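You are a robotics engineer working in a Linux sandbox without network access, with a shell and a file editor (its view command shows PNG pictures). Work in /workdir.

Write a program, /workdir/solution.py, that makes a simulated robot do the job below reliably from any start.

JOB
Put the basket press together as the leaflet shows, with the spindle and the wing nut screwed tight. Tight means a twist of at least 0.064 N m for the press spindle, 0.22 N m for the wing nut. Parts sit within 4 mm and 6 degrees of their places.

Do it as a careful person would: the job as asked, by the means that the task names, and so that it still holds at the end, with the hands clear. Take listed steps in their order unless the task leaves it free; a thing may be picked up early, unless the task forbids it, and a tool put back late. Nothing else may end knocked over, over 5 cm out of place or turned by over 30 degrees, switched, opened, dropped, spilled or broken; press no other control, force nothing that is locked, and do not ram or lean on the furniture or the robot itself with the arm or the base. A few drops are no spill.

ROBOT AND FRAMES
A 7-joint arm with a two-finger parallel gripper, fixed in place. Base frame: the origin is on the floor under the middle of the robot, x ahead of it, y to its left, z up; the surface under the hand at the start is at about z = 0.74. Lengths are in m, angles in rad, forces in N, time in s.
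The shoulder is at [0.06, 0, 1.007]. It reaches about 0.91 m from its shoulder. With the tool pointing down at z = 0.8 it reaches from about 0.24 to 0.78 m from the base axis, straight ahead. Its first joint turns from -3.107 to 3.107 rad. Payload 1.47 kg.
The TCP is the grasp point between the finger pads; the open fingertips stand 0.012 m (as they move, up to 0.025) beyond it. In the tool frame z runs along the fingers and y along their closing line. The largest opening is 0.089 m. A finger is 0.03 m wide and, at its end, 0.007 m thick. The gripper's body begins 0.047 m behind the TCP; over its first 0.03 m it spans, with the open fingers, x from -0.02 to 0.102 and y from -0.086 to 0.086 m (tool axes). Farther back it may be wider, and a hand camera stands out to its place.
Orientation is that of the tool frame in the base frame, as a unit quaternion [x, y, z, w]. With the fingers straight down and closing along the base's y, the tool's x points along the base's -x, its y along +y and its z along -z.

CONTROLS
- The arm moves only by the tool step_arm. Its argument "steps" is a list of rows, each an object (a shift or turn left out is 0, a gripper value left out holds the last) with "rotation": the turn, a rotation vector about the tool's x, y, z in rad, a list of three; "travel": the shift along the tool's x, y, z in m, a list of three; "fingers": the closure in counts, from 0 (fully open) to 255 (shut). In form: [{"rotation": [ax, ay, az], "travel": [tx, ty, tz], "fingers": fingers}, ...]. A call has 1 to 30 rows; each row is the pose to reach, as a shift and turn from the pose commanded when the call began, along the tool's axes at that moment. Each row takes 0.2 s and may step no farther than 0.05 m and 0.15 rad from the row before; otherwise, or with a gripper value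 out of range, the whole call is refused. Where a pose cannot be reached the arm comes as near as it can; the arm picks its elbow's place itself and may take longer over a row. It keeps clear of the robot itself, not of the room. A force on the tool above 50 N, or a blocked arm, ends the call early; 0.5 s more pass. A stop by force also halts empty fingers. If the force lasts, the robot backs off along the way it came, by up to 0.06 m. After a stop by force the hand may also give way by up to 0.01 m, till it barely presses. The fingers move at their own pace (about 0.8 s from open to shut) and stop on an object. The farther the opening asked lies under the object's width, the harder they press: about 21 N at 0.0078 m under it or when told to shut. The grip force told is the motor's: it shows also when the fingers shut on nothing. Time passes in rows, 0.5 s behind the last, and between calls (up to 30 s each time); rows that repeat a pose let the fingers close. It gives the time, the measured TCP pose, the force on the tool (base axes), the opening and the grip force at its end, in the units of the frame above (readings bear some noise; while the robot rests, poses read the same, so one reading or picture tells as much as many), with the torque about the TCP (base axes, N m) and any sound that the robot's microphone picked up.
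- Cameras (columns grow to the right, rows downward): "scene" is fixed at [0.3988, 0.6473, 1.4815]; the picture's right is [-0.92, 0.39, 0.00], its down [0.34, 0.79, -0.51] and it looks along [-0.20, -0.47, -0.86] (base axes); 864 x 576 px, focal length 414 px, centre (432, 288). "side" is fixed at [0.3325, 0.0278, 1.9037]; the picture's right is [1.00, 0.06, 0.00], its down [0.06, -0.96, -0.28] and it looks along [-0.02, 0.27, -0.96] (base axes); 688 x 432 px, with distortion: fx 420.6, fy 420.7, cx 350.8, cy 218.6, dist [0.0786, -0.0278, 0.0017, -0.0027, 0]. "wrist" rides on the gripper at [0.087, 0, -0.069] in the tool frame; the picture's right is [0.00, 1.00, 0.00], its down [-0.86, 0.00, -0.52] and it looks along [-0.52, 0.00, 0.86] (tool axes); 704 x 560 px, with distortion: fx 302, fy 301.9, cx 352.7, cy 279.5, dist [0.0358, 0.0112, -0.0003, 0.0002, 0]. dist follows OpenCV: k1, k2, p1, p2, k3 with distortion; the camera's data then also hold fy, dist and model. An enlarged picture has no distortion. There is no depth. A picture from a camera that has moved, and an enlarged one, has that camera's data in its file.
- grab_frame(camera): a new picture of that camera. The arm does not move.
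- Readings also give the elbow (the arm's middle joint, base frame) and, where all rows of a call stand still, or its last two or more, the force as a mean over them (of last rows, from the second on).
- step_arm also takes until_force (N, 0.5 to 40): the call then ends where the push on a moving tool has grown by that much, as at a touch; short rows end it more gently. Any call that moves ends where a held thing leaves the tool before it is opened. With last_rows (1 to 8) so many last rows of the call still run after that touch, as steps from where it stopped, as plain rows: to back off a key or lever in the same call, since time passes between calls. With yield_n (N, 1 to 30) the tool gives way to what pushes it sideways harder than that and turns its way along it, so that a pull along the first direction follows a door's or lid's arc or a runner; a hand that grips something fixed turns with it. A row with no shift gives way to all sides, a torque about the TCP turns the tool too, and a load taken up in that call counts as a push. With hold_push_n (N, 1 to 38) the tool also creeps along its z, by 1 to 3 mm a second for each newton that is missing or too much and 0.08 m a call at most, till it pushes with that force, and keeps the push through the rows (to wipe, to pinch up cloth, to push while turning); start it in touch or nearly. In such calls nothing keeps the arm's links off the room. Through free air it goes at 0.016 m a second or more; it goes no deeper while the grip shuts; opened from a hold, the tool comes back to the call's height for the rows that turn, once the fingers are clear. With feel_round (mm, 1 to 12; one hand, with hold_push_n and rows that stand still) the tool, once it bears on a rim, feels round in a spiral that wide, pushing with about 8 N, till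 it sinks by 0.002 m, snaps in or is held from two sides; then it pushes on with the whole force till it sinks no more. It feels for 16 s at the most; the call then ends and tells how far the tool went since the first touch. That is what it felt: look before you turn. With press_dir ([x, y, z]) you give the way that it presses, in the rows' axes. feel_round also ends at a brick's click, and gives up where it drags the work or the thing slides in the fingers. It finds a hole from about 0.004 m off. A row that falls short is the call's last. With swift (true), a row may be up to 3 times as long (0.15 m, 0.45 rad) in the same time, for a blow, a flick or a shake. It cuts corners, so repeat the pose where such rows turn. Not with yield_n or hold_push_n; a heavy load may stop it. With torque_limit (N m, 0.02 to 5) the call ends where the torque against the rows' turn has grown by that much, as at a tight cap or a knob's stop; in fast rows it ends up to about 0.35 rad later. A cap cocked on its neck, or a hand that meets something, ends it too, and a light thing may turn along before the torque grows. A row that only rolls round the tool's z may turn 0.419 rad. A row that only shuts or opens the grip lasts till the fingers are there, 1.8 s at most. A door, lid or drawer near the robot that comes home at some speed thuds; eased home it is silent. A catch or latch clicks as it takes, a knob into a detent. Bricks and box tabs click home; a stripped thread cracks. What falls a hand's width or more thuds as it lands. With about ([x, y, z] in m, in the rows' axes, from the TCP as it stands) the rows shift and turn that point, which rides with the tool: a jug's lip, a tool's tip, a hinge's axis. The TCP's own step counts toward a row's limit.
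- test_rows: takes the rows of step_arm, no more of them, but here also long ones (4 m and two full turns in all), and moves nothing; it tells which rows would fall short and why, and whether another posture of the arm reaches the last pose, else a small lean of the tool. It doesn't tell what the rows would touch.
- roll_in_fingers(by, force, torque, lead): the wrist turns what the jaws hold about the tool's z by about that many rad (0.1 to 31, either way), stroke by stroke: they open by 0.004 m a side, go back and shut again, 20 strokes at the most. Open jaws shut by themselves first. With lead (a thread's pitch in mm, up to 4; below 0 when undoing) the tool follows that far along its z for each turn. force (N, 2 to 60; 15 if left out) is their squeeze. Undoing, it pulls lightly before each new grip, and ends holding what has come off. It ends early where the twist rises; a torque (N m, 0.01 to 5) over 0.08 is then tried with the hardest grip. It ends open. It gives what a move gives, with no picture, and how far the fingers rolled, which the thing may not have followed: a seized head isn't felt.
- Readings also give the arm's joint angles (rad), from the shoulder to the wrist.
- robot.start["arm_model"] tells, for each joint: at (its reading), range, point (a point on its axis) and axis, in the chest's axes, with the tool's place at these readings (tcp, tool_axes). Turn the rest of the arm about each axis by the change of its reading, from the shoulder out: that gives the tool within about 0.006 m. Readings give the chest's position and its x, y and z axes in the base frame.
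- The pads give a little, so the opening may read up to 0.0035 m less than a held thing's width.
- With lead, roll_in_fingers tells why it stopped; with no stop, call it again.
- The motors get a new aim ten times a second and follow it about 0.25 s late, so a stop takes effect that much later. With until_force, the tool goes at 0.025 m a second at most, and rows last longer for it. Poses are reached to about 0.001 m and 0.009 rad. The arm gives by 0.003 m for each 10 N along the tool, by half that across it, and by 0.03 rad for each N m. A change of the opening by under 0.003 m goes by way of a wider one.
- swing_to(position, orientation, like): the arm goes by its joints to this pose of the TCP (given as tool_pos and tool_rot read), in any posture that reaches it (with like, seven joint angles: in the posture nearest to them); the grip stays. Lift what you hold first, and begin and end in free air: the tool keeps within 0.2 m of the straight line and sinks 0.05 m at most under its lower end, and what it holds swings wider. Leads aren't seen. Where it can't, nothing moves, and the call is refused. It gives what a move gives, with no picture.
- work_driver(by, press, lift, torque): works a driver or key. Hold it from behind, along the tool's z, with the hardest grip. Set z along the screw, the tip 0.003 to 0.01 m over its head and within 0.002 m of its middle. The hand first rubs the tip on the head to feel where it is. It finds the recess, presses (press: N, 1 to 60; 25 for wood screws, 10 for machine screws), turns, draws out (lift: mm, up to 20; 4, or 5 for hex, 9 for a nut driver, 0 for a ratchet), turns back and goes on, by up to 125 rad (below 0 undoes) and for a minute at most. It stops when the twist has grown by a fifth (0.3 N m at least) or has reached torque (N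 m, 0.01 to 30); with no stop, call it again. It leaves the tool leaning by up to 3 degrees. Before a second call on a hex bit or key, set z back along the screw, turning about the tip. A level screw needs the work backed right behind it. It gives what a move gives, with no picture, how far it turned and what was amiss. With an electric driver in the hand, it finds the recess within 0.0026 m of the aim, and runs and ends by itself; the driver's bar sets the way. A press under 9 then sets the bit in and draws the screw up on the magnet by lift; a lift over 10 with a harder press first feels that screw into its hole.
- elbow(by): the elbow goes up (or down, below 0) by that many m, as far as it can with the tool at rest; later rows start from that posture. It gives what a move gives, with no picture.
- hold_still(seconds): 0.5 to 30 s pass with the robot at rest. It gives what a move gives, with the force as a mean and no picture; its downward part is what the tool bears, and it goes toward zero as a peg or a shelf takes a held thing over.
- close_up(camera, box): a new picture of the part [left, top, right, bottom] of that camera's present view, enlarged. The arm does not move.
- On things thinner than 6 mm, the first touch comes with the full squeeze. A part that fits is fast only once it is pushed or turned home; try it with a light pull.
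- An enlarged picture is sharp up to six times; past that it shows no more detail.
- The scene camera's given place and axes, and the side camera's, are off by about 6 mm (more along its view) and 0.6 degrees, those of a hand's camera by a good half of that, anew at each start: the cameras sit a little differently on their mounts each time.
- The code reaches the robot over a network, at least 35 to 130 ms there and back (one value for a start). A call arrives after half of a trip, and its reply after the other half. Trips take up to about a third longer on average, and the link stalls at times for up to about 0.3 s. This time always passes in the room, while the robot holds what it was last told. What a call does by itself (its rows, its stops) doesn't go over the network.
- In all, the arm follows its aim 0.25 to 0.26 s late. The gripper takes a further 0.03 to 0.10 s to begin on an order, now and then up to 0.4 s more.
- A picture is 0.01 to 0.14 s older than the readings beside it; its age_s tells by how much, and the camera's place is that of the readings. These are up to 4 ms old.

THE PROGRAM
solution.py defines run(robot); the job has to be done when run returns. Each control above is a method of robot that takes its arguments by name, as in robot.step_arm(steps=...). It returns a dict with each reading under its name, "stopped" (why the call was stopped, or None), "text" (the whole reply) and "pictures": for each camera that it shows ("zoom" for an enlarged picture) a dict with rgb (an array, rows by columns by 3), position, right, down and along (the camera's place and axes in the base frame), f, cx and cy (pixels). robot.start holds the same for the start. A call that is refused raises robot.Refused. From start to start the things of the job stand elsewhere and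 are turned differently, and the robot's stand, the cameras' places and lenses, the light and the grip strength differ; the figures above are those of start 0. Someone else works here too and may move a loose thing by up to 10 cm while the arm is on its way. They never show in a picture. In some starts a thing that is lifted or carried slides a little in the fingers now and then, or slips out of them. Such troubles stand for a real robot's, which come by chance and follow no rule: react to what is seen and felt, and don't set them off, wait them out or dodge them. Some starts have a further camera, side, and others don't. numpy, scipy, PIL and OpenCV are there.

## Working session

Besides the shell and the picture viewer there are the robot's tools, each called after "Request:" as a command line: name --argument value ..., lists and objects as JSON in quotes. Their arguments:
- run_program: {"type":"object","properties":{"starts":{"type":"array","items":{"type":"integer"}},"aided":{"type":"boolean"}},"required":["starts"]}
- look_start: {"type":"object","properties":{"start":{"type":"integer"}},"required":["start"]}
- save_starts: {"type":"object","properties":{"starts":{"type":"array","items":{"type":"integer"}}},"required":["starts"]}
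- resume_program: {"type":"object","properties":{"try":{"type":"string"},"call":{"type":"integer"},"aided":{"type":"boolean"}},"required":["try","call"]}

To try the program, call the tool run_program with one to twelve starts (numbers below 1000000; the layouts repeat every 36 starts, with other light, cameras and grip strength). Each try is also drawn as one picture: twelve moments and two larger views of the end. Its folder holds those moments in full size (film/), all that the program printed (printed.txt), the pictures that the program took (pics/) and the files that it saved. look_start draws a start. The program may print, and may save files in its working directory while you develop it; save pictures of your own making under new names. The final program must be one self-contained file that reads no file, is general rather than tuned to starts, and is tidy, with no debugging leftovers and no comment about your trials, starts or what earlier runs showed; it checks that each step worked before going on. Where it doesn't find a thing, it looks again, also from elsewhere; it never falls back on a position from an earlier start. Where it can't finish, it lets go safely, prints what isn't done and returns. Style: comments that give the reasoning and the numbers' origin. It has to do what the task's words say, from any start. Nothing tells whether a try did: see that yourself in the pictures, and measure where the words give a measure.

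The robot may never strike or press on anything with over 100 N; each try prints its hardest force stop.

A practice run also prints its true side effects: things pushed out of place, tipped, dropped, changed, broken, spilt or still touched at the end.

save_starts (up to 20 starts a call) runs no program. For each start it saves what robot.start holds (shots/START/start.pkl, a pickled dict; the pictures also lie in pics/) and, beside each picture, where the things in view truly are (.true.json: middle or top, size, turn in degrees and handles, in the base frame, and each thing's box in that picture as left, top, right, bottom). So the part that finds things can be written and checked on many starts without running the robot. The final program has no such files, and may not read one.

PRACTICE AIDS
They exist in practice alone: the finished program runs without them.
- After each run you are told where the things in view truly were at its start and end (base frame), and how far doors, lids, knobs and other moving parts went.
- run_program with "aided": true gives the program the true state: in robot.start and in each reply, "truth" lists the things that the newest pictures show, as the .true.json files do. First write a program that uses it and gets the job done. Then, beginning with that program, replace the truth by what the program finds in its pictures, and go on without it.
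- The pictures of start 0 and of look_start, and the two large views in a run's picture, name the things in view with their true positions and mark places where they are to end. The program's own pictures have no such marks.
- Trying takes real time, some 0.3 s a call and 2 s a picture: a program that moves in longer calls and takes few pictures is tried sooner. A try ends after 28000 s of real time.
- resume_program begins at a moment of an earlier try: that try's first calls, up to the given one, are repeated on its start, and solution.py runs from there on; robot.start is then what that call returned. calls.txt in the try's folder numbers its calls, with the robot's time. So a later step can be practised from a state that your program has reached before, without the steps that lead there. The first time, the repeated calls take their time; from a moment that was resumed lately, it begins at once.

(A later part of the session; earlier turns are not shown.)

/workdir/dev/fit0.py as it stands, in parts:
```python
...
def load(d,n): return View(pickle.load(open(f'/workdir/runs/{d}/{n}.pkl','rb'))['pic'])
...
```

```bash
cd /workdir; python3 - <<'EOF'
import pickle,numpy as np
from scipy.spatial.transform import Rotation as Rot
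np.set_printoptions(precision=4,suppress=True,linewidth=170)
for s in range(0,36,2):
    st=pickle.load(open(f'shots/{s}/start.pkl','rb')); w=st['pictures']['wrist']; R=Rot.from_quat(st['tool_rot']).as_matrix()
    print(s,R.T@(np.array(w['position'])-st['tool_pos']),R.T@w['along'],R.T@w['right'],w['rgb'].shape,w['f'],w['cx'],w['cy'],np.array(w.get('dist',0)))
print(st.keys()); print({k:v for k,v in w.items() if k!='rgb'}); 
for k,v in st['arm_model'].items(): print(k,np.array(v).tolist())
EOF
ls runs/010_start23/pics; cat runs/010_start23/pics/*zoom.json | head -c 900
```

```text
0 [ 0.086  -0.0003 -0.0696] [-0.5169 -0.0012  0.856 ] [-0.0001  1.      0.0014] (560, 704, 3) 302.0 352.7 279.5 [ 0.0358  0.0112 -0.0003  0.0002  0.    ]
2 [ 0.0864 -0.0002 -0.0696] [-0.5159  0.0004  0.8567] [-0.0007  1.     -0.0008] (560, 704, 3) 302.0 352.7 279.5 [ 0.0358  0.0112 -0.0003  0.0002  0.    ]
4 [ 0.0859  0.     -0.0694] [-0.5181 -0.0004  0.8553] [0.0008 1.     0.0009] (560, 704, 3) 302.0 352.7 279.5 [ 0.0358  0.0112 -0.0003  0.0002  0.    ]
6 [ 0.0866  0.0006 -0.0692] [-0.5167  0.0015  0.8562] [ 0.0013  1.     -0.0009] (560, 704, 3) 302.0 352.7 279.5 [ 0.0358  0.0112 -0.0003  0.0002  0.    ]
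8 [ 0.087   0.0005 -0.0696] [-0.517   0.0004  0.856 ] [0.0016 1.     0.0005] (560, 704, 3) 302.0 352.7 279.5 [ 0.0358  0.0112 -0.0003  0.0002  0.    ]
10 [ 0.0862  0.0001 -0.0695] [-0.5171  0.0008  0.856 ] [-0.0012  1.     -0.0017] (560, 704, 3) 302.0 352.7 279.5 [ 0.0358  0.0112 -0.0003  0.0002  0.    ]
12 [ 0.0874 -0.0005 -0.0695] [-0.5174 -0.0006  0.8558] [-0.0005  1.      0.0004] (560, 704, 3) 302.0 352.7 279.5 [ 0.0358  0.0112 -0.0003  0.0002  0.    ]
14 [ 0.0869  0.0006 -0.0695] [-0.5187  0.0003  0.855 ] [0.0014 1.     0.0005] (560, 704, 3) 302.0 352.7 279.5 [ 0.0358  0.0112 -0.0003  0.0002  0.    ]
16 [ 0.0877 -0.0005 -0.0695] [-0.5168  0.0003  0.8562] [ 0.0003  1.     -0.0003] (560, 704, 3) 302.0 352.7 279.5 [ 0.0358  0.0112 -0.0003  0.0002  0.    ]
18 [ 0.0871 -0.0002 -0.0692] [-0.5173  0.0004  0.8558] [ 0.0005  1.     -0.0002] (560, 704, 3) 302.0 352.7 279.5 [ 0.0358  0.0112 -0.0003  0.0002  0.    ]
20 [ 0.0865  0.0008 -0.0698] [-0.518   0.      0.8554] [0.0006 1.     0.0003] (560, 704, 3) 302.0 352.7 279.5 [ 0.0358  0.0112 -0.0003  0.0002  0.    ]
22 [ 0.0859 -0.0005 -0.0692] [-0.5165  0.0006  0.8563] [0.0013 1.     0.    ] (560, 704, 3) 302.0 352.7 279.5 [ 0.0358  0.0112 -0.0003  0.0002  0.    ]
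24 [ 0.087   0.0006 -0.0696] [-0.5167 -0.0007  0.8562] [0.0001 1.     0.0009] (560, 704, 3) 302.0 352.7 279.5 [ 0.0358  0.0112 -0.0003  0.0002  0.    ]
26 [ 0.0865 -0.0004 -0.0694] [-0.5178 -0.0005  0.8555] [-0.0004  1.      0.0003] (560, 704, 3) 302.0 352.7 279.5 [ 0.0358  0.0112 -0.0003  0.0002  0.    ]
28 [ 0.0875  0.     -0.0695] [-0.5192 -0.0021  0.8546] [-0.0015  1.      0.0016] (560, 704, 3) 302.0 352.7 279.5 [ 0.0358  0.0112 -0.0003  0.0002  0.    ]
30 [ 0.0872 -0.0006 -0.0694] [-0.5178 -0.0003  0.8555] [-0.0008  1.     -0.0001] (560, 704, 3) 302.0 352.7 279.5 [ 0.0358  0.0112 -0.0003  0.0002  0.    ]
32 [ 0.0859  0.     -0.0694] [-0.5164 -0.0015  0.8563] [0.0002 1.     0.0019] (560, 704, 3) 302.0 352.7 279.5 [ 0.0358  0.0112 -0.0003  0.0002  0.    ]
34 [ 0.0866 -0.0009 -0.0696] [-0.5174 -0.0009  0.8557] [-0.0007  1.      0.0006] (560, 704, 3) 302.0 352.7 279.5 [ 0.0358  0.0112 -0.0003  0.0002  0.    ]
dict_keys(['stopped', 'text', 't', 'tool_pos', 'tool_rot', 'wrist_force', 'moment', 'gripper_width', 'grip_force', 'joint angles', 'elbow', 'chest position', 'chest axes', 'pictures', 'arm_model'])
{'position': array([0.2883, 0.1124, 1.1801]), 'right': array([ 0.0007,  1.    , -0.0006]), 'down': array([ 0.8557, -0.0004,  0.5174]), 'along': array([ 0.5174, -0.0009, -0.8557]), 'f': 302.0, 'cx': 352.7, 'cy': 279.5, 'fy': 301.9, 'dist': array([ 0.0358,  0.0112, -0.0003,  0.0002,  0.    ]), 'model': 'radial', 'age_s': 0.035}
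at [1.20009, -0.60999, -0.58399, 2.06315, -0.32149, 1.60448, -2.44922]
range [[-3.05433, 3.05433], [-2.02458, 2.05949], [-3.05433, 3.05433], [-0.05236, 3.15905], [-3.05433, 3.05433], [-1.65806, 3.10669], [-3.05433, 3.05433]]
point [[0.06, 0.0, 0.0], [0.06, 0.0, 0.0], [-0.0008, -0.1564, 0.2402], [0.0392, -0.1335, 0.2653], [0.3164, 0.0647, 0.3503], [0.3164, 0.0647, 0.3503], [0.3749, 0.1132, 0.2533]]
axis [[0.0, 0.0, 1.0], [-0.9321, 0.3622, 0.0], [-0.2075, -0.5339, 0.8197], [-0.6139, 0.7235, 0.3158], [0.7692, 0.6381, 0.0336], [-0.6384, 0.7697, 0.0], [0.0, 0.0, -1.0]]
slides [False, False, False, False, False, False, False]
tcp [0.3749, 0.1132, 0.1035]
tool_axes [[-1.0, -0.0002, 0.0], [-0.0002, 1.0, 0.0], [0.0, 0.0, -1.0]]
172_zoom.json
172_zoom.png
178_zoom.json
178_zoom.png
212_zoom.json
212_zoom.png
256_zoom.json
256_zoom.png
263_zoom.json
263_zoom.png
{"position": [0.5845, 0.0542, 1.0549], "right": [0.081, -0.9967, 0.0039], "down": [-0.8543, -0.0674, 0.5154], "along": [-0.5134, -0.0451, -0.8569], "f": 572.2, "cx": 357.0, "cy": 243.7, "age_s": 0.035}{"position": [0.4904, 0.1336, 1.0926], "right": [0.9964, 0.0842, 0.0044], "down": [0.0699, -0.8546, 0.5145], "along": [0.047, -0.5124, -0.8575], "f": 572.2, "cx": 357.0, "cy": 243.7, "age_s": 0.026}{"position": [0.4909, 0.1326, 1.0846], "right": [0.9964, 0.0851, 0.0013], "down": [0.0722, -0.8537, 0.5157], "along": [0.0449, -0.5137, -0.8567], "f": 572.2, "cx": 357.0, "cy": 243.7, "age_s": 0.019}{"position": [0.576, 0.0099, 1.035], "right": [-0.4343, -0.9007, 0.0023], "down": [-0.7716, 0.3733, 0.5151], "along": [-0.4649, 0.222, -0.8571], "f": 572.2, "cx": 357.0, "cy": 243.7, "age_s": 0.02}{"position": [0.538, -0.0285, 1.035], "right": [-0.8885, -0.4588, 0.0012], "down": [-0.3929, 0.7622, 0.51
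```

```bash
cd /workdir; python3 - <<'EOF'
import pickle,numpy as np,glob
np.set_printoptions(precision=4,suppress=True,linewidth=170)
for d in ['005_start23','007_start59','008_start23']:
  for f in sorted(glob.glob(f'runs/{d}/*.pkl'))[:12]:
    o=pickle.load(open(f,'rb')); w=o['pic']; R=o['tool_R']
    print(d,f.split('/')[-1][:10].ljust(10),R.T@(np.array(w['position'])-o['tool_pos']),R.T@w['along'],R.T@w['right'])
EOF
```

```text
005_start23 block0.pkl [ 0.0868  0.0009 -0.0691] [-0.5182 -0.0003  0.8553] [-0.0002  1.      0.0003]
005_start23 block1.pkl [ 0.0859  0.0002 -0.0686] [-0.5177 -0.0005  0.8555] [0.0015 1.     0.0015]
005_start23 block2.pkl [ 0.0876  0.0006 -0.0683] [-0.5179  0.0001  0.8554] [-0.003   1.     -0.0019]
005_start23 block3.pkl [ 0.0861 -0.0006 -0.0689] [-0.5175  0.0011  0.8558] [0.0025 1.     0.0002]
005_start23 disc0.pkl  [ 0.0866  0.0009 -0.0688] [-0.5188  0.0004  0.8549] [0.0014 1.0001 0.0005]
005_start23 disc3.pkl  [ 0.0862 -0.0006 -0.0689] [-0.5164  0.0024  0.8564] [ 0.0012  1.     -0.0021]
005_start23 follower0. [ 0.0869  0.0009 -0.0693] [-0.5174  0.0006  0.8558] [ 0.001   1.     -0.0001]
005_start23 follower3. [ 0.0858 -0.0007 -0.0691] [-0.5166  0.002   0.8562] [ 0.002   1.     -0.0011]
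005_start23 hand_scene [ 0.0745 -0.8676 -0.2427] [-0.7072  0.4057  0.579 ] [-0.4976 -0.8674  0.    ]
005_start23 hand_scene [-0.2782  0.5229 -0.2434] [ 0.7424 -0.3346  0.5805] [0.4103 0.9119 0.0009]
005_start23 hand_side2 [-0.1916 -0.1875 -0.7717] [0.2732 0.15   0.9502] [-0.4788  0.878  -0.0009]
005_start23 hoop0.pkl  [ 0.0862  0.0007 -0.0694] [-0.519  -0.0012  0.8548] [0.0016 1.     0.0023]
007_start59 disc_after [ 0.0867 -0.0006 -0.0687] [-0.5184 -0.0004  0.8551] [-0.0013  1.     -0.0004]
007_start59 disc_held. [ 0.086  -0.0002 -0.0693] [-0.5177  0.      0.8556] [-0.      1.0001 -0.0001]
007_start59 disc_pre.p [ 0.0863 -0.0005 -0.069 ] [-0.5187 -0.      0.855 ] [-0.0011  1.     -0.0007]
007_start59 fol_after. [ 0.0864 -0.0005 -0.0687] [-0.5181  0.0003  0.8553] [0.001  1.     0.0003]
007_start59 fol_held.p [ 0.0864 -0.0005 -0.0693] [-0.5175  0.0005  0.8557] [-0.0006  1.     -0.0009]
007_start59 fol_pre.pk [ 0.0864 -0.001  -0.0691] [-0.5177  0.0018  0.8555] [ 0.0013  1.     -0.0013]
007_start59 sp0.pkl    [ 0.0864 -0.0008 -0.0689] [-0.5185 -0.0002  0.8551] [0.0007 1.     0.0006]
007_start59 sp1.pkl    [ 0.0867 -0.0007 -0.069 ] [-0.5191  0.0014  0.8548] [ 0.0008  1.0001 -0.001 ]
007_start59 sp2.pkl    [ 0.0863 -0.0006 -0.0692] [-0.5168 -0.0003  0.8561] [0.0001 1.     0.0006]
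007_start59 sp3.pkl    [ 0.0866 -0.0007 -0.0692] [-0.5187  0.0009  0.8549] [ 0.0012  1.     -0.0002]
007_start59 sp_held.pk [ 0.0864 -0.0006 -0.0694] [-0.5163  0.002   0.8564] [ 0.001   1.     -0.0017]
007_start59 sp_pre.pkl [ 0.0863 -0.0007 -0.0691] [-0.5167  0.0008  0.8562] [-0.0001  1.     -0.001 ]
008_start23 b1_after.p [ 0.0868  0.0006 -0.0694] [-0.5181  0.0015  0.8553] [ 0.0017  1.     -0.0006]
008_start23 b1_held.pk [ 0.0867  0.0008 -0.0693] [-0.5172  0.0015  0.8559] [ 0.0016  1.     -0.0007]
008_start23 b1_pre.pkl [ 0.0864  0.0008 -0.0695] [-0.5172  0.0013  0.8558] [ 0.0015  1.     -0.0007]
008_start23 b2.pkl     [ 0.0867  0.0007 -0.0693] [-0.5176  0.0004  0.8556] [0.0017 1.     0.0005]
008_start23 b2_after.p [ 0.087   0.0007 -0.0692] [-0.5193  0.0014  0.8546] [ 0.0008  1.     -0.0011]
008_start23 b2_held.pk [ 0.0869  0.0001 -0.0698] [-0.5171  0.0007  0.8558] [0.0017 1.     0.0002]
008_start23 b2_pre.pkl [ 0.0866  0.0007 -0.0696] [-0.5169  0.0014  0.856 ] [ 0.001   1.     -0.0011]
008_start23 n_held.pkl [ 0.0865  0.0009 -0.0693] [-0.5175  0.0013  0.8557] [ 0.0014  1.     -0.0007]
008_start23 n_pre.pkl  [ 0.0864  0.0008 -0.0697] [-0.5174  0.0016  0.8558] [ 0.0018  1.     -0.0008]
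008_start23 top.pkl    [ 0.0869  0.0009 -0.0698] [-0.5181  0.0021  0.8553] [ 0.0028  1.     -0.0007]
008_start23 w_after.pk [ 0.0869  0.0008 -0.0691] [-0.5176  0.001   0.8556] [ 0.0017  1.     -0.0001]
008_start23 w_held.pkl [ 0.0868  0.0006 -0.0691] [-0.5175  0.0002  0.8556] [0.0017 1.     0.0009]
```

```bash
mkdir -p /workdir/dev/src; cd /workdir/dev; cat > d1.py <<'EOF'
import numpy as np
from scipy.spatial.transform import Rotation
SHOULDER=np.array([.06,0,1.007])
def turn(axis,a): return Rotation.from_rotvec(np.eye(3)[axis]*a).as_matrix()
def pose(p=(0,0,0),R=np.eye(3)):
    T=np.eye(4); T[:3,:3]=R; T[:3,3]=p; return T
FLIP=np.diag([1.,-1,-1])
def hand_pose(p,yaw,tilt=0.): return pose(p,turn(2,yaw)@FLIP@turn(1,tilt))
def polar(p): return np.hypot(p[0]-SHOULDER[0],p[1]),np.arctan2(p[1],p[0]-SHOULDER[0])
def at(r,h,z): return np.array([SHOULDER[0]+r*np.cos(h),r*np.sin(h),z])
def wrap(a): return (a+np.pi)%(2*np.pi)-np.pi
def slack(T):
    d=T[:3,3]-.247*T[:3,2]-SHOULDER; a=d@T[:3,2]; return .649-np.hypot(np.sqrt(d@d-a*a)-.076,a)
CAM=np.array([.0867,0,-.0693]); AX=np.array([-.5176,0,.8556])
def split(T):
    r,h=polar(T[:3,3]); M=T[:3,:3]@FLIP; yaw=np.arctan2(M[1,0]-M[0,1],M[0,0]+M[1,1])
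    return np.r_[r,h,T[2,3],wrap(yaw-h),Rotation.from_matrix(turn(2,-yaw)@M).as_rotvec()]
def join(c): return pose(at(*c[:3]),turn(2,c[1]+c[3])@Rotation.from_rotvec(c[4:]).as_matrix()@FLIP)
class Arm:
    def __init__(s,robot): s.robot=robot; s.read(robot.start)
    def read(s,r): s.reply=r; s.T=pose(r['tool_pos'],Rotation.from_quat(r['tool_rot']).as_matrix()); return r
    def rows(s,Ts,**kw):
        I=np.linalg.inv(s.T); st=[{'travel':(I@T)[:3,3].tolist(),'rotation':Rotation.from_matrix((I@T)[:3,:3]).as_rotvec().tolist()} for T in Ts]
        return s.read(s.robot.step_arm(steps=st,**kw))
    def move(s,T):
        while True:
            a,b=split(s.T),split(T); d=b-a
            n=int(np.ceil(max(np.linalg.norm([d[0],d[1]*max(a[0],b[0]),d[2]])/.045,(abs(d[1]+d[3])+np.linalg.norm(d[4:]))/.14,1)))
            r=s.rows([join(a+d*k/n) for k in range(1,min(n,30)+1)])
            if n<=30 or r['stopped']: break
        if r['stopped'] or 'short' in r['text']: print(r['text'])
    def snap(s,box=(0,0,704,560)):
        r=s.robot.close_up(camera='wrist',box=list(box)); print(np.round(r['joint angles'],2),round(slack(s.T),3)); return r['pictures']['zoom']
def cam_pose(c,yaw,tilt):
    T=hand_pose(c,yaw,tilt); T[:3,3]-=T[:3,:3]@CAM; return T
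def run(robot):
    a=Arm(robot); pan=[t for t in robot.start['truth'] if 'pan' in t['name']][0]; pan=np.array(pan['centre']); rp,hp=polar(pan)
    h=polar(a.T[:3,3])[1]; T=a.T.copy(); T[2,3]=1.15; a.rows([pose(a.T[:3,3]+(T-a.T)[:3,3]*k/4,T[:3,:3]) for k in range(1,5)])
    T=cam_pose(at(.42,h,1.27),h,.5)
    a.read(robot.swing_to(position=T[:3,3].tolist(),orientation=Rotation.from_matrix(T[:3,:3]).as_quat().tolist(),like=[h,-.3,0,1.9,0,1.1,0])); a.snap()
    for r,dh,z,t in [(.40,.75,1.2,.36),(.58,.6,1.2,.6),(.58,0,1.2,.6),(.58,-.5,1.2,.6),(.40,-.7,1.2,.36),(.40,0,1.2,.36)]:
        a.move(cam_pose(at(r,hp+dh,z),hp+dh,t)); a.snap()
    for rho,t,d in [(-1.6,-.2,.42),(0,.4,.3),(1.6,-.2,.42),(2.6,.1,.36)]:
        T=hand_pose((0,0,0),hp+rho,t); c=pan+[0,0,.03]-d*T[:3,:3]@AX; T=cam_pose(c,hp+rho,t)
        while slack(T)<.03: T[:3,3]-=.01*np.array([np.cos(hp),np.sin(hp),0])
        a.move(T); print(T[:3,3].round(3)); a.snap((152,100,552,420))
EOF
cp d1.py ../solution.py
```

```text
(no output)
```

Request:
run_program --starts '[0,1,2,3,4,5,6,8,9,10,11,12]' --aided true

```text
start 0: the program crashed; ended at 5 s after 3 calls; force stops 0; side effects: none; picture: runs/011_start0/film.png
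truly, at the start (base frame, m): press pan middle [0.359, 0.45, 0.773], turned -49.0 degrees; oak stave middle [-0.043, 0.647, 0.801], turned -43.0 degrees; oak stave middle [-0.009, 0.616, 0.801], turned -43.0 degrees; oak stave middle [0.025, 0.585, 0.801], turned -43.0 degrees; oak stave middle [0.059, 0.554, 0.801], turned -43.0 degrees; oak stave middle [0.093, 0.523, 0.801], turned -43.0 degrees; oak stave middle [0.127, 0.492, 0.801], turned -43.0 degrees; oak stave middle [0.001, 0.695, 0.801], turned -43.0 degrees; oak stave middle [0.034, 0.663, 0.801], turned -43.0 degrees; oak stave middle [0.068, 0.632, 0.801], turned -43.0 degrees; oak stave middle [0.102, 0.601, 0.801], turned -43.0 degrees; oak stave middle [0.136, 0.57, 0.801], turned -43.0 degrees; oak stave middle [0.17, 0.539, 0.801], turned -43.0 degrees; press hoop middle [0.166, 0.76, 0.747], turned 144.0 degrees; drain disc middle [0.775, 0.199, 0.752], turned -164.0 degrees; press follower middle [0.613, 0.318, 0.777], turned 129.0 degrees
truly, at the end (base frame, m): press pan middle [0.359, 0.45, 0.773], turned -49.0 degrees; oak stave middle [-0.043, 0.647, 0.801], turned -43.0 degrees; oak stave middle [-0.009, 0.616, 0.801], turned -43.0 degrees; oak stave middle [0.025, 0.585, 0.801], turned -43.0 degrees; oak stave middle [0.059, 0.554, 0.801], turned -43.0 degrees; oak stave middle [0.093, 0.523, 0.801], turned -43.0 degrees; oak stave middle [0.127, 0.492, 0.801], turned -43.0 degrees; oak stave middle [0.001, 0.695, 0.801], turned -43.0 degrees; oak stave middle [0.034, 0.663, 0.801], turned -43.0 degrees; oak stave middle [0.068, 0.632, 0.801], turned -43.0 degrees; oak stave middle [0.102, 0.601, 0.801], turned -43.0 degrees; oak stave middle [0.136, 0.57, 0.801], turned -43.0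 degrees; oak stave middle [0.17, 0.539, 0.801], turned -43.0 degrees; press hoop middle [0.166, 0.76, 0.747], turned 144.0 degrees; drain disc middle [0.775, 0.199, 0.752], turned -164.0 degrees; press follower middle [0.613, 0.318, 0.777], turned 129.0 degrees
Traceback (most recent call last):
  File "solution.py", line 40, in run
    a.read(robot.swing_to(position=T[:3,3].tolist(),orientation=Rotation.from_matrix(T[:3,:3]).as_quat().tolist(),like=[h,-.3,0,1.9,0,1.1,0])); a.snap()
                                                                                                                                                ~~~~~~^^
  File "solution.py", line 33, in snap
    r=s.robot.close_up(camera='wrist',box=list(box)); print(np.round(r['joint angles'],2),round(slack(s.T),3)); return r['pictures']['zoom']
                                                                     ~^^^^^^^^^^^^^^^^
KeyError: 'joint angles'

start 1: the program crashed; ended at 2 s after 2 calls; force stops 0; side effects: none; picture: runs/011_start1/film.png
truly, at the start (base frame, m): press pan middle [0.515, -0.298, 0.773], turned -80.0 degrees; oak stave middle [0.354, 0.106, 0.801], turned -95.0 degrees; oak stave middle [0.349, 0.06, 0.801], turned -95.0 degrees; oak stave middle [0.345, 0.014, 0.801], turned -95.0 degrees; oak stave middle [0.341, -0.032, 0.801], turned -95.0 degrees; oak stave middle [0.337, -0.077, 0.801], turned -95.0 degrees; oak stave middle [0.332, -0.123, 0.801], turned -95.0 degrees; oak stave middle [0.417, 0.1, 0.801], turned -95.0 degrees; oak stave middle [0.413, 0.054, 0.801], turned -95.0 degrees; oak stave middle [0.409, 0.008, 0.801], turned -95.0 degrees; oak stave middle [0.405, -0.038, 0.801], turned -95.0 degrees; oak stave middle [0.4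, -0.083, 0.801], turned -95.0 degrees; oak stave middle [0.396, -0.129, 0.801], turned -95.0 degrees; press hoop middle [0.615, -0.053, 0.747], turned 168.0 degrees; drain disc middle [0.546, -0.684, 0.752], turned -83.0 degrees; press follower middle [0.545, -0.536, 0.777], turned -17.0 degrees
truly, at the end (base frame, m): press pan middle [0.515, -0.298, 0.773], turned -80.0 degrees; oak stave middle [0.354, 0.106, 0.801], turned -95.0 degrees; oak stave middle [0.349, 0.06, 0.801], turned -95.0 degrees; oak stave middle [0.345, 0.014, 0.801], turned -95.0 degrees; oak stave middle [0.341, -0.032, 0.801], turned -95.0 degrees; oak stave middle [0.337, -0.077, 0.801], turned -95.0 degrees; oak stave middle [0.332, -0.123, 0.801], turned -95.0 degrees; oak stave middle [0.417, 0.1, 0.801], turned -95.0 degrees; oak stave middle [0.413, 0.054, 0.801], turned -95.0 degrees; oak stave middle [0.409, 0.008, 0.801], turned -95.0 degrees; oak stave middle [0.405, -0.038, 0.801], turned -95.0 degrees; oak stave middle [0.4, -0.083, 0.801], turned -95.0 degrees; oak stave middle [0.396, -0.129, 0.801], turned -95.0 degrees; press hoop middle [0.615, -0.053, 0.747], turned 168.0 degrees; drain disc middle [0.546, -0.684, 0.752], turned -83.0 degrees; press follower middle [0.545, -0.536, 0.777], turned -17.0 degrees
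Traceback (most recent call last):
  File "solution.py", line 40, in run
    a.read(robot.swing_to(position=T[:3,3].tolist(),orientation=Rotation.from_matrix(T[:3,:3]).as_quat().tolist(),like=[h,-.3,0,1.9,0,1.1,0])); a.snap()
           ~~~~~~~~~~~~~~^^^^^^^^^^^^^^^^^^^^^^^^^^^^^^^^^^^^^^^^^^^^^^^^^^^^^^^^^^^^^^^^^^^^^^^^^^^^^^^^^^^^^^^^^^^^^^^^^^^^^^^^^^^^^^^^^^^^
Refused: it found no way there; nothing moved

start 2: the program crashed; ended at 5 s after 3 calls; force stops 0; side effects: none; picture: runs/011_start2/film.png
truly, at the start (base frame, m): press pan middle [0.61, 0.283, 0.773], turned 138.0 degrees; oak stave middle [0.184, 0.384, 0.801], turned -53.0 degrees; oak stave middle [0.211, 0.347, 0.801], turned -53.0 degrees; oak stave middle [0.239, 0.31, 0.801], turned -53.0 degrees; oak stave middle [0.266, 0.273, 0.801], turned -53.0 degrees; oak stave middle [0.293, 0.236, 0.801], turned -53.0 degrees; oak stave middle [0.321, 0.2, 0.801], turned -53.0 degrees; oak stave middle [0.235, 0.422, 0.801], turned -53.0 degrees; oak stave middle [0.262, 0.385, 0.801], turned -53.0 degrees; oak stave middle [0.29, 0.348, 0.801], turned -53.0 degrees; oak stave middle [0.317, 0.312, 0.801], turned -53.0 degrees; oak stave middle [0.345, 0.275, 0.801], turned -53.0 degrees; oak stave middle [0.372, 0.238, 0.801], turned -53.0 degrees; press hoop middle [0.436, 0.538, 0.747], turned 150.0 degrees; drain disc middle [0.71, -0.086, 0.752], turned -137.0 degrees; press follower middle [0.779, 0.094, 0.777], turned -26.0 degrees
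truly, at the end (base frame, m): press pan middle [0.61, 0.283, 0.773], turned 138.0 degrees; oak stave middle [0.184, 0.384, 0.801], turned -53.0 degrees; oak stave middle [0.211, 0.347, 0.801], turned -53.0 degrees; oak stave middle [0.239, 0.31, 0.801], turned -53.0 degrees; oak stave middle [0.266, 0.273, 0.801], turned -53.0 degrees; oak stave middle [0.293, 0.236, 0.801], turned -53.0 degrees; oak stave middle [0.321, 0.2, 0.801], turned -53.0 degrees; oak stave middle [0.235, 0.422, 0.801], turned -53.0 degrees; oak stave middle [0.262, 0.385, 0.801], turned -53.0 degrees; oak stave middle [0.29, 0.348, 0.801], turned -53.0 degrees; oak stave middle [0.317, 0.312, 0.801], turned -53.0 degrees; oak stave middle [0.345, 0.275, 0.801], turned -53.0 degrees; oak stave middle [0.372, 0.238, 0.801], turned -53.0 degrees; press hoop middle [0.436, 0.538, 0.747], turned 150.0 degrees; drain disc middle [0.71, -0.086, 0.752], turned -137.0 degrees; press follower middle [0.779, 0.094, 0.777], turned -26.0 degrees
Traceback (most recent call last):
  File "solution.py", line 40, in run
    a.read(robot.swing_to(position=T[:3,3].tolist(),orientation=Rotation.from_matrix(T[:3,:3]).as_quat().tolist(),like=[h,-.3,0,1.9,0,1.1,0])); a.snap()
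                                                                                                                                                ~~~~~~^^
  File "solution.py", line 33, in snap
    r=s.robot.close_up(camera='wrist',box=list(box)); print(np.round(r['joint angles'],2),round(slack(s.T),3)); return r['pictures']['zoom']
                                                                     ~^^^^^^^^^^^^^^^^
KeyError: 'joint angles'

start 3: the program crashed; ended at 5 s after 3 calls; force stops 0; side effects: none; picture: runs/011_start3/film.png
truly, at the start (base frame, m): press pan middle [0.607, 0.378, 0.773], turned 132.0 degrees; oak stave middle [0.162, 0.34, 0.801], turned -36.0 degrees; oak stave middle [0.199, 0.313, 0.801], turned -36.0 degrees; oak stave middle [0.236, 0.286, 0.801], turned -36.0 degrees; oak stave middle [0.274, 0.259, 0.801], turned -36.0 degrees; oak stave middle [0.311, 0.232, 0.801], turned -36.0 degrees; oak stave middle [0.348, 0.205, 0.801], turned -36.0 degrees; oak stave middle [0.2, 0.392, 0.801], turned -36.0 degrees; oak stave middle [0.237, 0.365, 0.801], turned -36.0 degrees; oak stave middle [0.274, 0.338, 0.801], turned -36.0 degrees; oak stave middle [0.311, 0.311, 0.801], turned -36.0 degrees; oak stave middle [0.349, 0.284, 0.801], turned -36.0 degrees; oak stave middle [0.386, 0.257, 0.801], turned -36.0 degrees; press hoop middle [0.358, 0.526, 0.747], turned -78.0 degrees; drain disc middle [0.891, 0.045, 0.752], turned 141.0 degrees; press follower middle [0.739, 0.175, 0.777], turned -53.0 degrees
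truly, at the end (base frame, m): press pan middle [0.607, 0.378, 0.773], turned 132.0 degrees; oak stave middle [0.162, 0.34, 0.801], turned -36.0 degrees; oak stave middle [0.199, 0.313, 0.801], turned -36.0 degrees; oak stave middle [0.236, 0.286, 0.801], turned -36.0 degrees; oak stave middle [0.274, 0.259, 0.801], turned -36.0 degrees; oak stave middle [0.311, 0.232, 0.801], turned -36.0 degrees; oak stave middle [0.348, 0.205, 0.801], turned -36.0 degrees; oak stave middle [0.2, 0.392, 0.801], turned -36.0 degrees; oak stave middle [0.237, 0.365, 0.801], turned -36.0 degrees; oak stave middle [0.274, 0.338, 0.801], turned -36.0 degrees; oak stave middle [0.311, 0.311, 0.801], turned -36.0 degrees; oak stave middle [0.349, 0.284, 0.801], turned -36.0 degrees; oak stave middle [0.386, 0.257, 0.801], turned -36.0 degrees; press hoop middle [0.358, 0.526, 0.747], turned -78.0 degrees; drain disc middle [0.891, 0.045, 0.752], turned 141.0 degrees; press follower middle [0.739, 0.175, 0.777], turned -53.0 degrees
Traceback (most recent call last):
  File "solution.py", line 40, in run
    a.read(robot.swing_to(position=T[:3,3].tolist(),orientation=Rotation.from_matrix(T[:3,:3]).as_quat().tolist(),like=[h,-.3,0,1.9,0,1.1,0])); a.snap()
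                                                                                                                                                ~~~~~~^^
  File "solution.py", line 33, in snap
    r=s.robot.close_up(camera='wrist',box=list(box)); print(np.round(r['joint angles'],2),round(slack(s.T),3)); return r['pictures']['zoom']
                                                                     ~^^^^^^^^^^^^^^^^
KeyError: 'joint angles'

start 4: the program crashed; ended at 4 s after 3 calls; force stops 0; side effects: none; picture: runs/011_start4/film.png
truly, at the start (base frame, m): press pan middle [0.561, 0.265, 0.773], turned -38.0 degrees; oak stave middle [0.094, 0.425, 0.801], turned -42.0 degrees; oak stave middle [0.128, 0.395, 0.801], turned -42.0 degrees; oak stave middle [0.163, 0.364, 0.801], turned -42.0 degrees; oak stave middle [0.197, 0.334, 0.801], turned -42.0 degrees; oak stave middle [0.232, 0.303, 0.801], turned -42.0 degrees; oak stave middle [0.266, 0.272, 0.801], turned -42.0 degrees; oak stave middle [0.137, 0.473, 0.801], turned -42.0 degrees; oak stave middle [0.171, 0.443, 0.801], turned -42.0 degrees; oak stave middle [0.205, 0.412, 0.801], turned -42.0 degrees; oak stave middle [0.24, 0.381, 0.801], turned -42.0 degrees; oak stave middle [0.274, 0.351, 0.801], turned -42.0 degrees; oak stave middle [0.308, 0.32, 0.801], turned -42.0 degrees; press hoop middle [0.461, 0.512, 0.747], turned 65.0 degrees; drain disc middle [0.92, -0.019, 0.752], turned -87.0 degrees; press follower middle [0.746, 0.138, 0.777], turned -123.0 degrees
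truly, at the end (base frame, m): press pan middle [0.561, 0.265, 0.773], turned -38.0 degrees; oak stave middle [0.094, 0.425, 0.801], turned -42.0 degrees; oak stave middle [0.128, 0.395, 0.801], turned -42.0 degrees; oak stave middle [0.163, 0.364, 0.801], turned -42.0 degrees; oak stave middle [0.197, 0.334, 0.801], turned -42.0 degrees; oak stave middle [0.232, 0.303, 0.801], turned -42.0 degrees; oak stave middle [0.266, 0.272, 0.801], turned -42.0 degrees; oak stave middle [0.137, 0.473, 0.801], turned -42.0 degrees; oak stave middle [0.171, 0.443, 0.801], turned -42.0 degrees; oak stave middle [0.205, 0.412, 0.801], turned -42.0 degrees; oak stave middle [0.24, 0.381, 0.801], turned -42.0 degrees; oak stave middle [0.274, 0.351, 0.801], turned -42.0 degrees; oak stave middle [0.308, 0.32, 0.801], turned -42.0 degrees; press hoop middle [0.461, 0.512, 0.747], turned 65.0 degrees; drain disc middle [0.92, -0.019, 0.752], turned -87.0 degrees; press follower middle [0.746, 0.138, 0.777], turned -123.0 degrees
Traceback (most recent call last):
  File "solution.py", line 40, in run
    a.read(robot.swing_to(position=T[:3,3].tolist(),orientation=Rotation.from_matrix(T[:3,:3]).as_quat().tolist(),like=[h,-.3,0,1.9,0,1.1,0])); a.snap()
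                                                                                                                                                ~~~~~~^^
  File "solution.py", line 33, in snap
    r=s.robot.close_up(camera='wrist',box=list(box)); print(np.round(r['joint angles'],2),round(slack(s.T),3)); return r['pictures']['zoom']
                                                                     ~^^^^^^^^^^^^^^^^
KeyError: 'joint angles'

start 5: the program crashed; ended at 4 s after 3 calls; force stops 0; side effects: none; picture: runs/011_start5/film.png
truly, at the start (base frame, m): press pan middle [0.521, 0.263, 0.773], turned -37.0 degrees; oak stave middle [0.108, 0.421, 0.801], turned -51.0 degrees; oak stave middle [0.137, 0.385, 0.801], turned -51.0 degrees; oak stave middle [0.166, 0.349, 0.801], turned -51.0 degrees; oak stave middle [0.195, 0.313, 0.801], turned -51.0 degrees; oak stave middle [0.223, 0.277, 0.801], turned -51.0 degrees; oak stave middle [0.252, 0.241, 0.801], turned -51.0 degrees; oak stave middle [0.158, 0.461, 0.801], turned -51.0 degrees; oak stave middle [0.187, 0.425, 0.801], turned -51.0 degrees; oak stave middle [0.216, 0.389, 0.801], turned -51.0 degrees; oak stave middle [0.245, 0.353, 0.801], turned -51.0 degrees; oak stave middle [0.273, 0.317, 0.801], turned -51.0 degrees; oak stave middle [0.302, 0.281, 0.801], turned -51.0 degrees; press hoop middle [0.375, 0.473, 0.747], turned -107.0 degrees; drain disc middle [0.873, -0.05, 0.752], turned -163.0 degrees; press follower middle [0.788, 0.069, 0.777], turned -131.0 degrees
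truly, at the end (base frame, m): press pan middle [0.521, 0.263, 0.773], turned -37.0 degrees; oak stave middle [0.108, 0.421, 0.801], turned -51.0 degrees; oak stave middle [0.137, 0.385, 0.801], turned -51.0 degrees; oak stave middle [0.166, 0.349, 0.801], turned -51.0 degrees; oak stave middle [0.195, 0.313, 0.801], turned -51.0 degrees; oak stave middle [0.223, 0.277, 0.801], turned -51.0 degrees; oak stave middle [0.252, 0.241, 0.801], turned -51.0 degrees; oak stave middle [0.158, 0.461, 0.801], turned -51.0 degrees; oak stave middle [0.187, 0.425, 0.801], turned -51.0 degrees; oak stave middle [0.216, 0.389, 0.801], turned -51.0 degrees; oak stave middle [0.245, 0.353, 0.801], turned -51.0 degrees; oak stave middle [0.273, 0.317, 0.801], turned -51.0 degrees; oak stave middle [0.302, 0.281, 0.801], turned -51.0 degrees; press hoop middle [0.375, 0.473, 0.747], turned -107.0 degrees; drain disc middle [0.873, -0.05, 0.752], turned -163.0 degrees; press follower middle [0.788, 0.069, 0.777], turned -131.0 degrees
Traceback (most recent call last):
  File "solution.py", line 40, in run
    a.read(robot.swing_to(position=T[:3,3].tolist(),orientation=Rotation.from_matrix(T[:3,:3]).as_quat().tolist(),like=[h,-.3,0,1.9,0,1.1,0])); a.snap()
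                                                                                                                                                ~~~~~~^^
  File "solution.py", line 33, in snap
    r=s.robot.close_up(camera='wrist',box=list(box)); print(np.round(r['joint angles'],2),round(slack(s.T),3)); return r['pictures']['zoom']
                                                                     ~^^^^^^^^^^^^^^^^
KeyError: 'joint angles'

start 6: the program crashed; ended at 5 s after 3 calls; force stops 0; side effects: none; picture: runs/011_start6/film.png
truly, at the start (base frame, m): press pan middle [0.523, 0.279, 0.773], turned -48.0 degrees; oak stave middle [0.104, 0.423, 0.801], turned -51.0 degrees; oak stave middle [0.133, 0.387, 0.801], turned -51.0 degrees; oak stave middle [0.161, 0.352, 0.801], turned -51.0 degrees; oak stave middle [0.19, 0.316, 0.801], turned -51.0 degrees; oak stave middle [0.219, 0.28, 0.801], turned -51.0 degrees; oak stave middle [0.248, 0.244, 0.801], turned -51.0 degrees; oak stave middle [0.154, 0.463, 0.801], turned -51.0 degrees; oak stave middle [0.183, 0.428, 0.801], turned -51.0 degrees; oak stave middle [0.211, 0.392, 0.801], turned -51.0 degrees; oak stave middle [0.24, 0.356, 0.801], turned -51.0 degrees; oak stave middle [0.269, 0.32, 0.801], turned -51.0 degrees; oak stave middle [0.298, 0.284, 0.801], turned -51.0 degrees; press hoop middle [0.48, 0.544, 0.747], turned -153.0 degrees; drain disc middle [0.888, 0.007, 0.752], turned -102.0 degrees; press follower middle [0.758, 0.153, 0.777], turned -34.0 degrees
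truly, at the end (base frame, m): press pan middle [0.523, 0.279, 0.773], turned -48.0 degrees; oak stave middle [0.104, 0.423, 0.801], turned -51.0 degrees; oak stave middle [0.133, 0.387, 0.801], turned -51.0 degrees; oak stave middle [0.161, 0.352, 0.801], turned -51.0 degrees; oak stave middle [0.19, 0.316, 0.801], turned -51.0 degrees; oak stave middle [0.219, 0.28, 0.801], turned -51.0 degrees; oak stave middle [0.248, 0.244, 0.801], turned -51.0 degrees; oak stave middle [0.154, 0.463, 0.801], turned -51.0 degrees; oak stave middle [0.183, 0.428, 0.801], turned -51.0 degrees; oak stave middle [0.211, 0.392, 0.801], turned -51.0 degrees; oak stave middle [0.24, 0.356, 0.801], turned -51.0 degrees; oak stave middle [0.269, 0.32, 0.801], turned -51.0 degrees; oak stave middle [0.298, 0.284, 0.801], turned -51.0 degrees; press hoop middle [0.48, 0.544, 0.747], turned -153.0 degrees; drain disc middle [0.888, 0.007, 0.752], turned -102.0 degrees; press follower middle [0.758, 0.153, 0.777], turned -34.0 degrees
Traceback (most recent call last):
  File "solution.py", line 40, in run
    a.read(robot.swing_to(position=T[:3,3].tolist(),orientation=Rotation.from_matrix(T[:3,:3]).as_quat().tolist(),like=[h,-.3,0,1.9,0,1.1,0])); a.snap()
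                                                                                                                                                ~~~~~~^^
  File "solution.py", line 33, in snap
    r=s.robot.close_up(camera='wrist',box=list(box)); print(np.round(r['joint angles'],2),round(slack(s.T),3)); return r['pictures']['zoom']
                                                                     ~^^^^^^^^^^^^^^^^
KeyError: 'joint angles'

start 8: the program crashed; ended at 5 s after 3 calls; force stops 0; side effects: none; picture: runs/011_start8/film.png
truly, at the start (base frame, m): press pan middle [0.555, 0.014, 0.773], turned -94.0 degrees; oak stave middle [0.436, 0.411, 0.801], turned -102.0 degrees; oak stave middle [0.426, 0.366, 0.801], turned -102.0 degrees; oak stave middle [0.416, 0.321, 0.801], turned -102.0 degrees; oak stave middle [0.406, 0.276, 0.801], turned -102.0 degrees; oak stave middle [0.397, 0.231, 0.801], turned -102.0 degrees; oak stave middle [0.387, 0.186, 0.801], turned -102.0 degrees; oak stave middle [0.498, 0.397, 0.801], turned -102.0 degrees; oak stave middle [0.489, 0.353, 0.801], turned -102.0 degrees; oak stave middle [0.479, 0.308, 0.801], turned -102.0 degrees; oak stave middle [0.469, 0.263, 0.801], turned -102.0 degrees; oak stave middle [0.459, 0.218, 0.801], turned -102.0 degrees; oak stave middle [0.449, 0.173, 0.801], turned -102.0 degrees; press hoop middle [0.658, 0.3, 0.747], turned 67.0 degrees; drain disc middle [0.663, -0.426, 0.752], turned 168.0 degrees; press follower middle [0.6, -0.178, 0.777], turned -110.0 degrees
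truly, at the end (base frame, m): press pan middle [0.555, 0.014, 0.773], turned -94.0 degrees; oak stave middle [0.436, 0.411, 0.801], turned -102.0 degrees; oak stave middle [0.426, 0.366, 0.801], turned -102.0 degrees; oak stave middle [0.416, 0.321, 0.801], turned -102.0 degrees; oak stave middle [0.406, 0.276, 0.801], turned -102.0 degrees; oak stave middle [0.397, 0.231, 0.801], turned -102.0 degrees; oak stave middle [0.387, 0.186, 0.801], turned -102.0 degrees; oak stave middle [0.498, 0.397, 0.801], turned -102.0 degrees; oak stave middle [0.489, 0.353, 0.801], turned -102.0 degrees; oak stave middle [0.479, 0.308, 0.801], turned -102.0 degrees; oak stave middle [0.469, 0.263, 0.801], turned -102.0 degrees; oak stave middle [0.459, 0.218, 0.801], turned -102.0 degrees; oak stave middle [0.449, 0.173, 0.801], turned -102.0 degrees; press hoop middle [0.658, 0.3, 0.747], turned 67.0 degrees; drain disc middle [0.663, -0.426, 0.752], turned 168.0 degrees; press follower middle [0.6, -0.178, 0.777], turned -110.0 degrees
Traceback (most recent call last):
  File "solution.py", line 40, in run
    a.read(robot.swing_to(position=T[:3,3].tolist(),orientation=Rotation.from_matrix(T[:3,:3]).as_quat().tolist(),like=[h,-.3,0,1.9,0,1.1,0])); a.snap()
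                                                                                                                                                ~~~~~~^^
  File "solution.py", line 33, in snap
    r=s.robot.close_up(camera='wrist',box=list(box)); print(np.round(r['joint angles'],2),round(slack(s.T),3)); return r['pictures']['zoom']
                                                                     ~^^^^^^^^^^^^^^^^
KeyError: 'joint angles'

start 9: the program crashed; ended at 4 s after 3 calls; force stops 0; side effects: none; picture: runs/011_start9/film.png
truly, at the start (base frame, m): press pan middle [0.598, 0.193, 0.773], turned -47.0 degrees; oak stave middle [0.225, 0.403, 0.801], turned -63.0 degrees; oak stave middle [0.246, 0.361, 0.801], turned -63.0 degrees; oak stave middle [0.266, 0.32, 0.801], turned -63.0 degrees; oak stave middle [0.287, 0.279, 0.801], turned -63.0 degrees; oak stave middle [0.308, 0.238, 0.801], turned -63.0 degrees; oak stave middle [0.328, 0.197, 0.801], turned -63.0 degrees; oak stave middle [0.282, 0.431, 0.801], turned -63.0 degrees; oak stave middle [0.303, 0.39, 0.801], turned -63.0 degrees; oak stave middle [0.324, 0.349, 0.801], turned -63.0 degrees; oak stave middle [0.344, 0.308, 0.801], turned -63.0 degrees; oak stave middle [0.365, 0.267, 0.801], turned -63.0 degrees; oak stave middle [0.385, 0.226, 0.801], turned -63.0 degrees; press hoop middle [0.521, 0.468, 0.747], turned 134.0 degrees; drain disc middle [0.928, 0.032, 0.752], turned -58.0 degrees; press follower middle [0.763, -0.01, 0.777], turned -59.0 degrees
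truly, at the end (base frame, m): press pan middle [0.598, 0.193, 0.773], turned -47.0 degrees; oak stave middle [0.225, 0.403, 0.801], turned -63.0 degrees; oak stave middle [0.246, 0.361, 0.801], turned -63.0 degrees; oak stave middle [0.266, 0.32, 0.801], turned -63.0 degrees; oak stave middle [0.287, 0.279, 0.801], turned -63.0 degrees; oak stave middle [0.308, 0.238, 0.801], turned -63.0 degrees; oak stave middle [0.328, 0.197, 0.801], turned -63.0 degrees; oak stave middle [0.282, 0.431, 0.801], turned -63.0 degrees; oak stave middle [0.303, 0.39, 0.801], turned -63.0 degrees; oak stave middle [0.324, 0.349, 0.801], turned -63.0 degrees; oak stave middle [0.344, 0.308, 0.801], turned -63.0 degrees; oak stave middle [0.365, 0.267, 0.801], turned -63.0 degrees; oak stave middle [0.385, 0.226, 0.801], turned -63.0 degrees; press hoop middle [0.521, 0.468, 0.747], turned 134.0 degrees; drain disc middle [0.928, 0.032, 0.752], turned -58.0 degrees; press follower middle [0.763, -0.01, 0.777], turned -59.0 degrees
Traceback (most recent call last):
  File "solution.py", line 40, in run
    a.read(robot.swing_to(position=T[:3,3].tolist(),orientation=Rotation.from_matrix(T[:3,:3]).as_quat().tolist(),like=[h,-.3,0,1.9,0,1.1,0])); a.snap()
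                                                                                                                                                ~~~~~~^^
  File "solution.py", line 33, in snap
    r=s.robot.close_up(camera='wrist',box=list(box)); print(np.round(r['joint angles'],2),round(slack(s.T),3)); return r['pictures']['zoom']
                                                                     ~^^^^^^^^^^^^^^^^
KeyError: 'joint angles'

start 10: the program crashed; ended at 4 s after 3 calls; force stops 0; side effects: none; picture: runs/011_start10/film.png
truly, at the start (base frame, m): press pan middle [0.366, 0.445, 0.773], turned -45.0 degrees; oak stave middle [-0.016, 0.684, 0.801], turned -61.0 degrees; oak stave middle [0.006, 0.644, 0.801], turned -61.0 degrees; oak stave middle [0.028, 0.604, 0.801], turned -61.0 degrees; oak stave middle [0.05, 0.563, 0.801], turned -61.0 degrees; oak stave middle [0.073, 0.523, 0.801], turned -61.0 degrees; oak stave middle [0.095, 0.483, 0.801], turned -61.0 degrees; oak stave middle [0.04, 0.715, 0.801], turned -61.0 degrees; oak stave middle [0.062, 0.675, 0.801], turned -61.0 degrees; oak stave middle [0.084, 0.634, 0.801], turned -61.0 degrees; oak stave middle [0.106, 0.594, 0.801], turned -61.0 degrees; oak stave middle [0.129, 0.554, 0.801], turned -61.0 degrees; oak stave middle [0.151, 0.514, 0.801], turned -61.0 degrees; press hoop middle [0.279, 0.689, 0.747], turned -23.0 degrees; drain disc middle [0.652, 0.257, 0.752], turned 51.0 degrees; press follower middle [0.554, 0.362, 0.777], turned -38.0 degrees
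truly, at the end (base frame, m): press pan middle [0.366, 0.445, 0.773], turned -45.0 degrees; oak stave middle [-0.016, 0.684, 0.801], turned -61.0 degrees; oak stave middle [0.006, 0.644, 0.801], turned -61.0 degrees; oak stave middle [0.028, 0.604, 0.801], turned -61.0 degrees; oak stave middle [0.05, 0.563, 0.801], turned -61.0 degrees; oak stave middle [0.073, 0.523, 0.801], turned -61.0 degrees; oak stave middle [0.095, 0.483, 0.801], turned -61.0 degrees; oak stave middle [0.04, 0.715, 0.801], turned -61.0 degrees; oak stave middle [0.062, 0.675, 0.801], turned -61.0 degrees; oak stave middle [0.084, 0.634, 0.801], turned -61.0 degrees; oak stave middle [0.106, 0.594, 0.801], turned -61.0 degrees; oak stave middle [0.129, 0.554, 0.801], turned -61.0 degrees; oak stave middle [0.151, 0.514, 0.801], turned -61.0 degrees; press hoop middle [0.279, 0.689, 0.747], turned -23.0 degrees; drain disc middle [0.652, 0.257, 0.752], turned 51.0 degrees; press follower middle [0.554, 0.362, 0.777], turned -38.0 degrees
Traceback (most recent call last):
  File "solution.py", line 40, in run
    a.read(robot.swing_to(position=T[:3,3].tolist(),orientation=Rotation.from_matrix(T[:3,:3]).as_quat().tolist(),like=[h,-.3,0,1.9,0,1.1,0])); a.snap()
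                                                                                                                                                ~~~~~~^^
  File "solution.py", line 33, in snap
    r=s.robot.close_up(camera='wrist',box=list(box)); print(np.round(r['joint angles'],2),round(slack(s.T),3)); return r['pictures']['zoom']
                                                                     ~^^^^^^^^^^^^^^^^
KeyError: 'joint angles'

start 11: the program crashed; ended at 5 s after 3 calls; force stops 0; side effects: none; picture: runs/011_start11/film.png
truly, at the start (base frame, m): press pan middle [0.506, 0.299, 0.773], turned -40.0 degrees; oak stave middle [0.049, 0.46, 0.801], turned -39.0 degrees; oak stave middle [0.085, 0.431, 0.801], turned -39.0 degrees; oak stave middle [0.12, 0.402, 0.801], turned -39.0 degrees; oak stave middle [0.156, 0.373, 0.801], turned -39.0 degrees; oak stave middle [0.192, 0.344, 0.801], turned -39.0 degrees; oak stave middle [0.227, 0.315, 0.801], turned -39.0 degrees; oak stave middle [0.09, 0.51, 0.801], turned -39.0 degrees; oak stave middle [0.125, 0.481, 0.801], turned -39.0 degrees; oak stave middle [0.161, 0.451, 0.801], turned -39.0 degrees; oak stave middle [0.196, 0.422, 0.801], turned -39.0 degrees; oak stave middle [0.232, 0.393, 0.801], turned -39.0 degrees; oak stave middle [0.268, 0.364, 0.801], turned -39.0 degrees; press hoop middle [0.321, 0.575, 0.747], turned 177.0 degrees; drain disc middle [0.807, 0.092, 0.752], turned 45.0 degrees; press follower middle [0.692, 0.212, 0.777], turned -42.0 degrees
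truly, at the end (base frame, m): press pan middle [0.506, 0.299, 0.773], turned -40.0 degrees; oak stave middle [0.049, 0.46, 0.801], turned -39.0 degrees; oak stave middle [0.085, 0.431, 0.801], turned -39.0 degrees; oak stave middle [0.12, 0.402, 0.801], turned -39.0 degrees; oak stave middle [0.156, 0.373, 0.801], turned -39.0 degrees; oak stave middle [0.192, 0.344, 0.801], turned -39.0 degrees; oak stave middle [0.227, 0.315, 0.801], turned -39.0 degrees; oak stave middle [0.09, 0.51, 0.801], turned -39.0 degrees; oak stave middle [0.125, 0.481, 0.801], turned -39.0 degrees; oak stave middle [0.161, 0.451, 0.801], turned -39.0 degrees; oak stave middle [0.196, 0.422, 0.801], turned -39.0 degrees; oak stave middle [0.232, 0.393, 0.801], turned -39.0 degrees; oak stave middle [0.268, 0.364, 0.801], turned -39.0 degrees; press hoop middle [0.321, 0.575, 0.747], turned 177.0 degrees; drain disc middle [0.807, 0.092, 0.752], turned 45.0 degrees; press follower middle [0.692, 0.212, 0.777], turned -42.0 degrees
Traceback (most recent call last):
  File "solution.py", line 40, in run
    a.read(robot.swing_to(position=T[:3,3].tolist(),orientation=Rotation.from_matrix(T[:3,:3]).as_quat().tolist(),like=[h,-.3,0,1.9,0,1.1,0])); a.snap()
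                                                                                                                                                ~~~~~~^^
  File "solution.py", line 33, in snap
    r=s.robot.close_up(camera='wrist',box=list(box)); print(np.round(r['joint angles'],2),round(slack(s.T),3)); return r['pictures']['zoom']
                                                                     ~^^^^^^^^^^^^^^^^
KeyError: 'joint angles'

start 12: the program crashed; ended at 5 s after 3 calls; force stops 0; side effects: none; picture: runs/011_start12/film.png
truly, at the start (base frame, m): press pan middle [0.523, 0.264, 0.773], turned -45.0 degrees; oak stave middle [0.146, 0.454, 0.801], turned -60.0 degrees; oak stave middle [0.17, 0.415, 0.801], turned -60.0 degrees; oak stave middle [0.193, 0.375, 0.801], turned -60.0 degrees; oak stave middle [0.216, 0.335, 0.801], turned -60.0 degrees; oak stave middle [0.239, 0.296, 0.801], turned -60.0 degrees; oak stave middle [0.263, 0.256, 0.801], turned -60.0 degrees; oak stave middle [0.202, 0.487, 0.801], turned -60.0 degrees; oak stave middle [0.225, 0.447, 0.801], turned -60.0 degrees; oak stave middle [0.248, 0.407, 0.801], turned -60.0 degrees; oak stave middle [0.271, 0.368, 0.801], turned -60.0 degrees; oak stave middle [0.295, 0.328, 0.801], turned -60.0 degrees; oak stave middle [0.318, 0.288, 0.801], turned -60.0 degrees; press hoop middle [0.37, 0.548, 0.747], turned -32.0 degrees; drain disc middle [0.811, 0.032, 0.752], turned 29.0 degrees; press follower middle [0.685, 0.134, 0.777], turned 145.0 degrees
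truly, at the end (base frame, m): press pan middle [0.523, 0.264, 0.773], turned -45.0 degrees; oak stave middle [0.146, 0.454, 0.801], turned -60.0 degrees; oak stave middle [0.17, 0.415, 0.801], turned -60.0 degrees; oak stave middle [0.193, 0.375, 0.801], turned -60.0 degrees; oak stave middle [0.216, 0.335, 0.801], turned -60.0 degrees; oak stave middle [0.239, 0.296, 0.801], turned -60.0 degrees; oak stave middle [0.263, 0.256, 0.801], turned -60.0 degrees; oak stave middle [0.202, 0.487, 0.801], turned -60.0 degrees; oak stave middle [0.225, 0.447, 0.801], turned -60.0 degrees; oak stave middle [0.248, 0.407, 0.801], turned -60.0 degrees; oak stave middle [0.271, 0.368, 0.801], turned -60.0 degrees; oak stave middle [0.295, 0.328, 0.801], turned -60.0 degrees; oak stave middle [0.318, 0.288, 0.801], turned -60.0 degrees; press hoop middle [0.37, 0.548, 0.747], turned -32.0 degrees; drain disc middle [0.811, 0.032, 0.752], turned 29.0 degrees; press follower middle [0.685, 0.134, 0.777], turned 145.0 degrees
Traceback (most recent call last):
  File "solution.py", line 40, in run
    a.read(robot.swing_to(position=T[:3,3].tolist(),orientation=Rotation.from_matrix(T[:3,:3]).as_quat().tolist(),like=[h,-.3,0,1.9,0,1.1,0])); a.snap()
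                                                                                                                                                ~~~~~~^^
  File "solution.py", line 33, in snap
    r=s.robot.close_up(camera='wrist',box=list(box)); print(np.round(r['joint angles'],2),round(slack(s.T),3)); return r['pictures']['zoom']
                                                                     ~^^^^^^^^^^^^^^^^
KeyError: 'joint angles'
```

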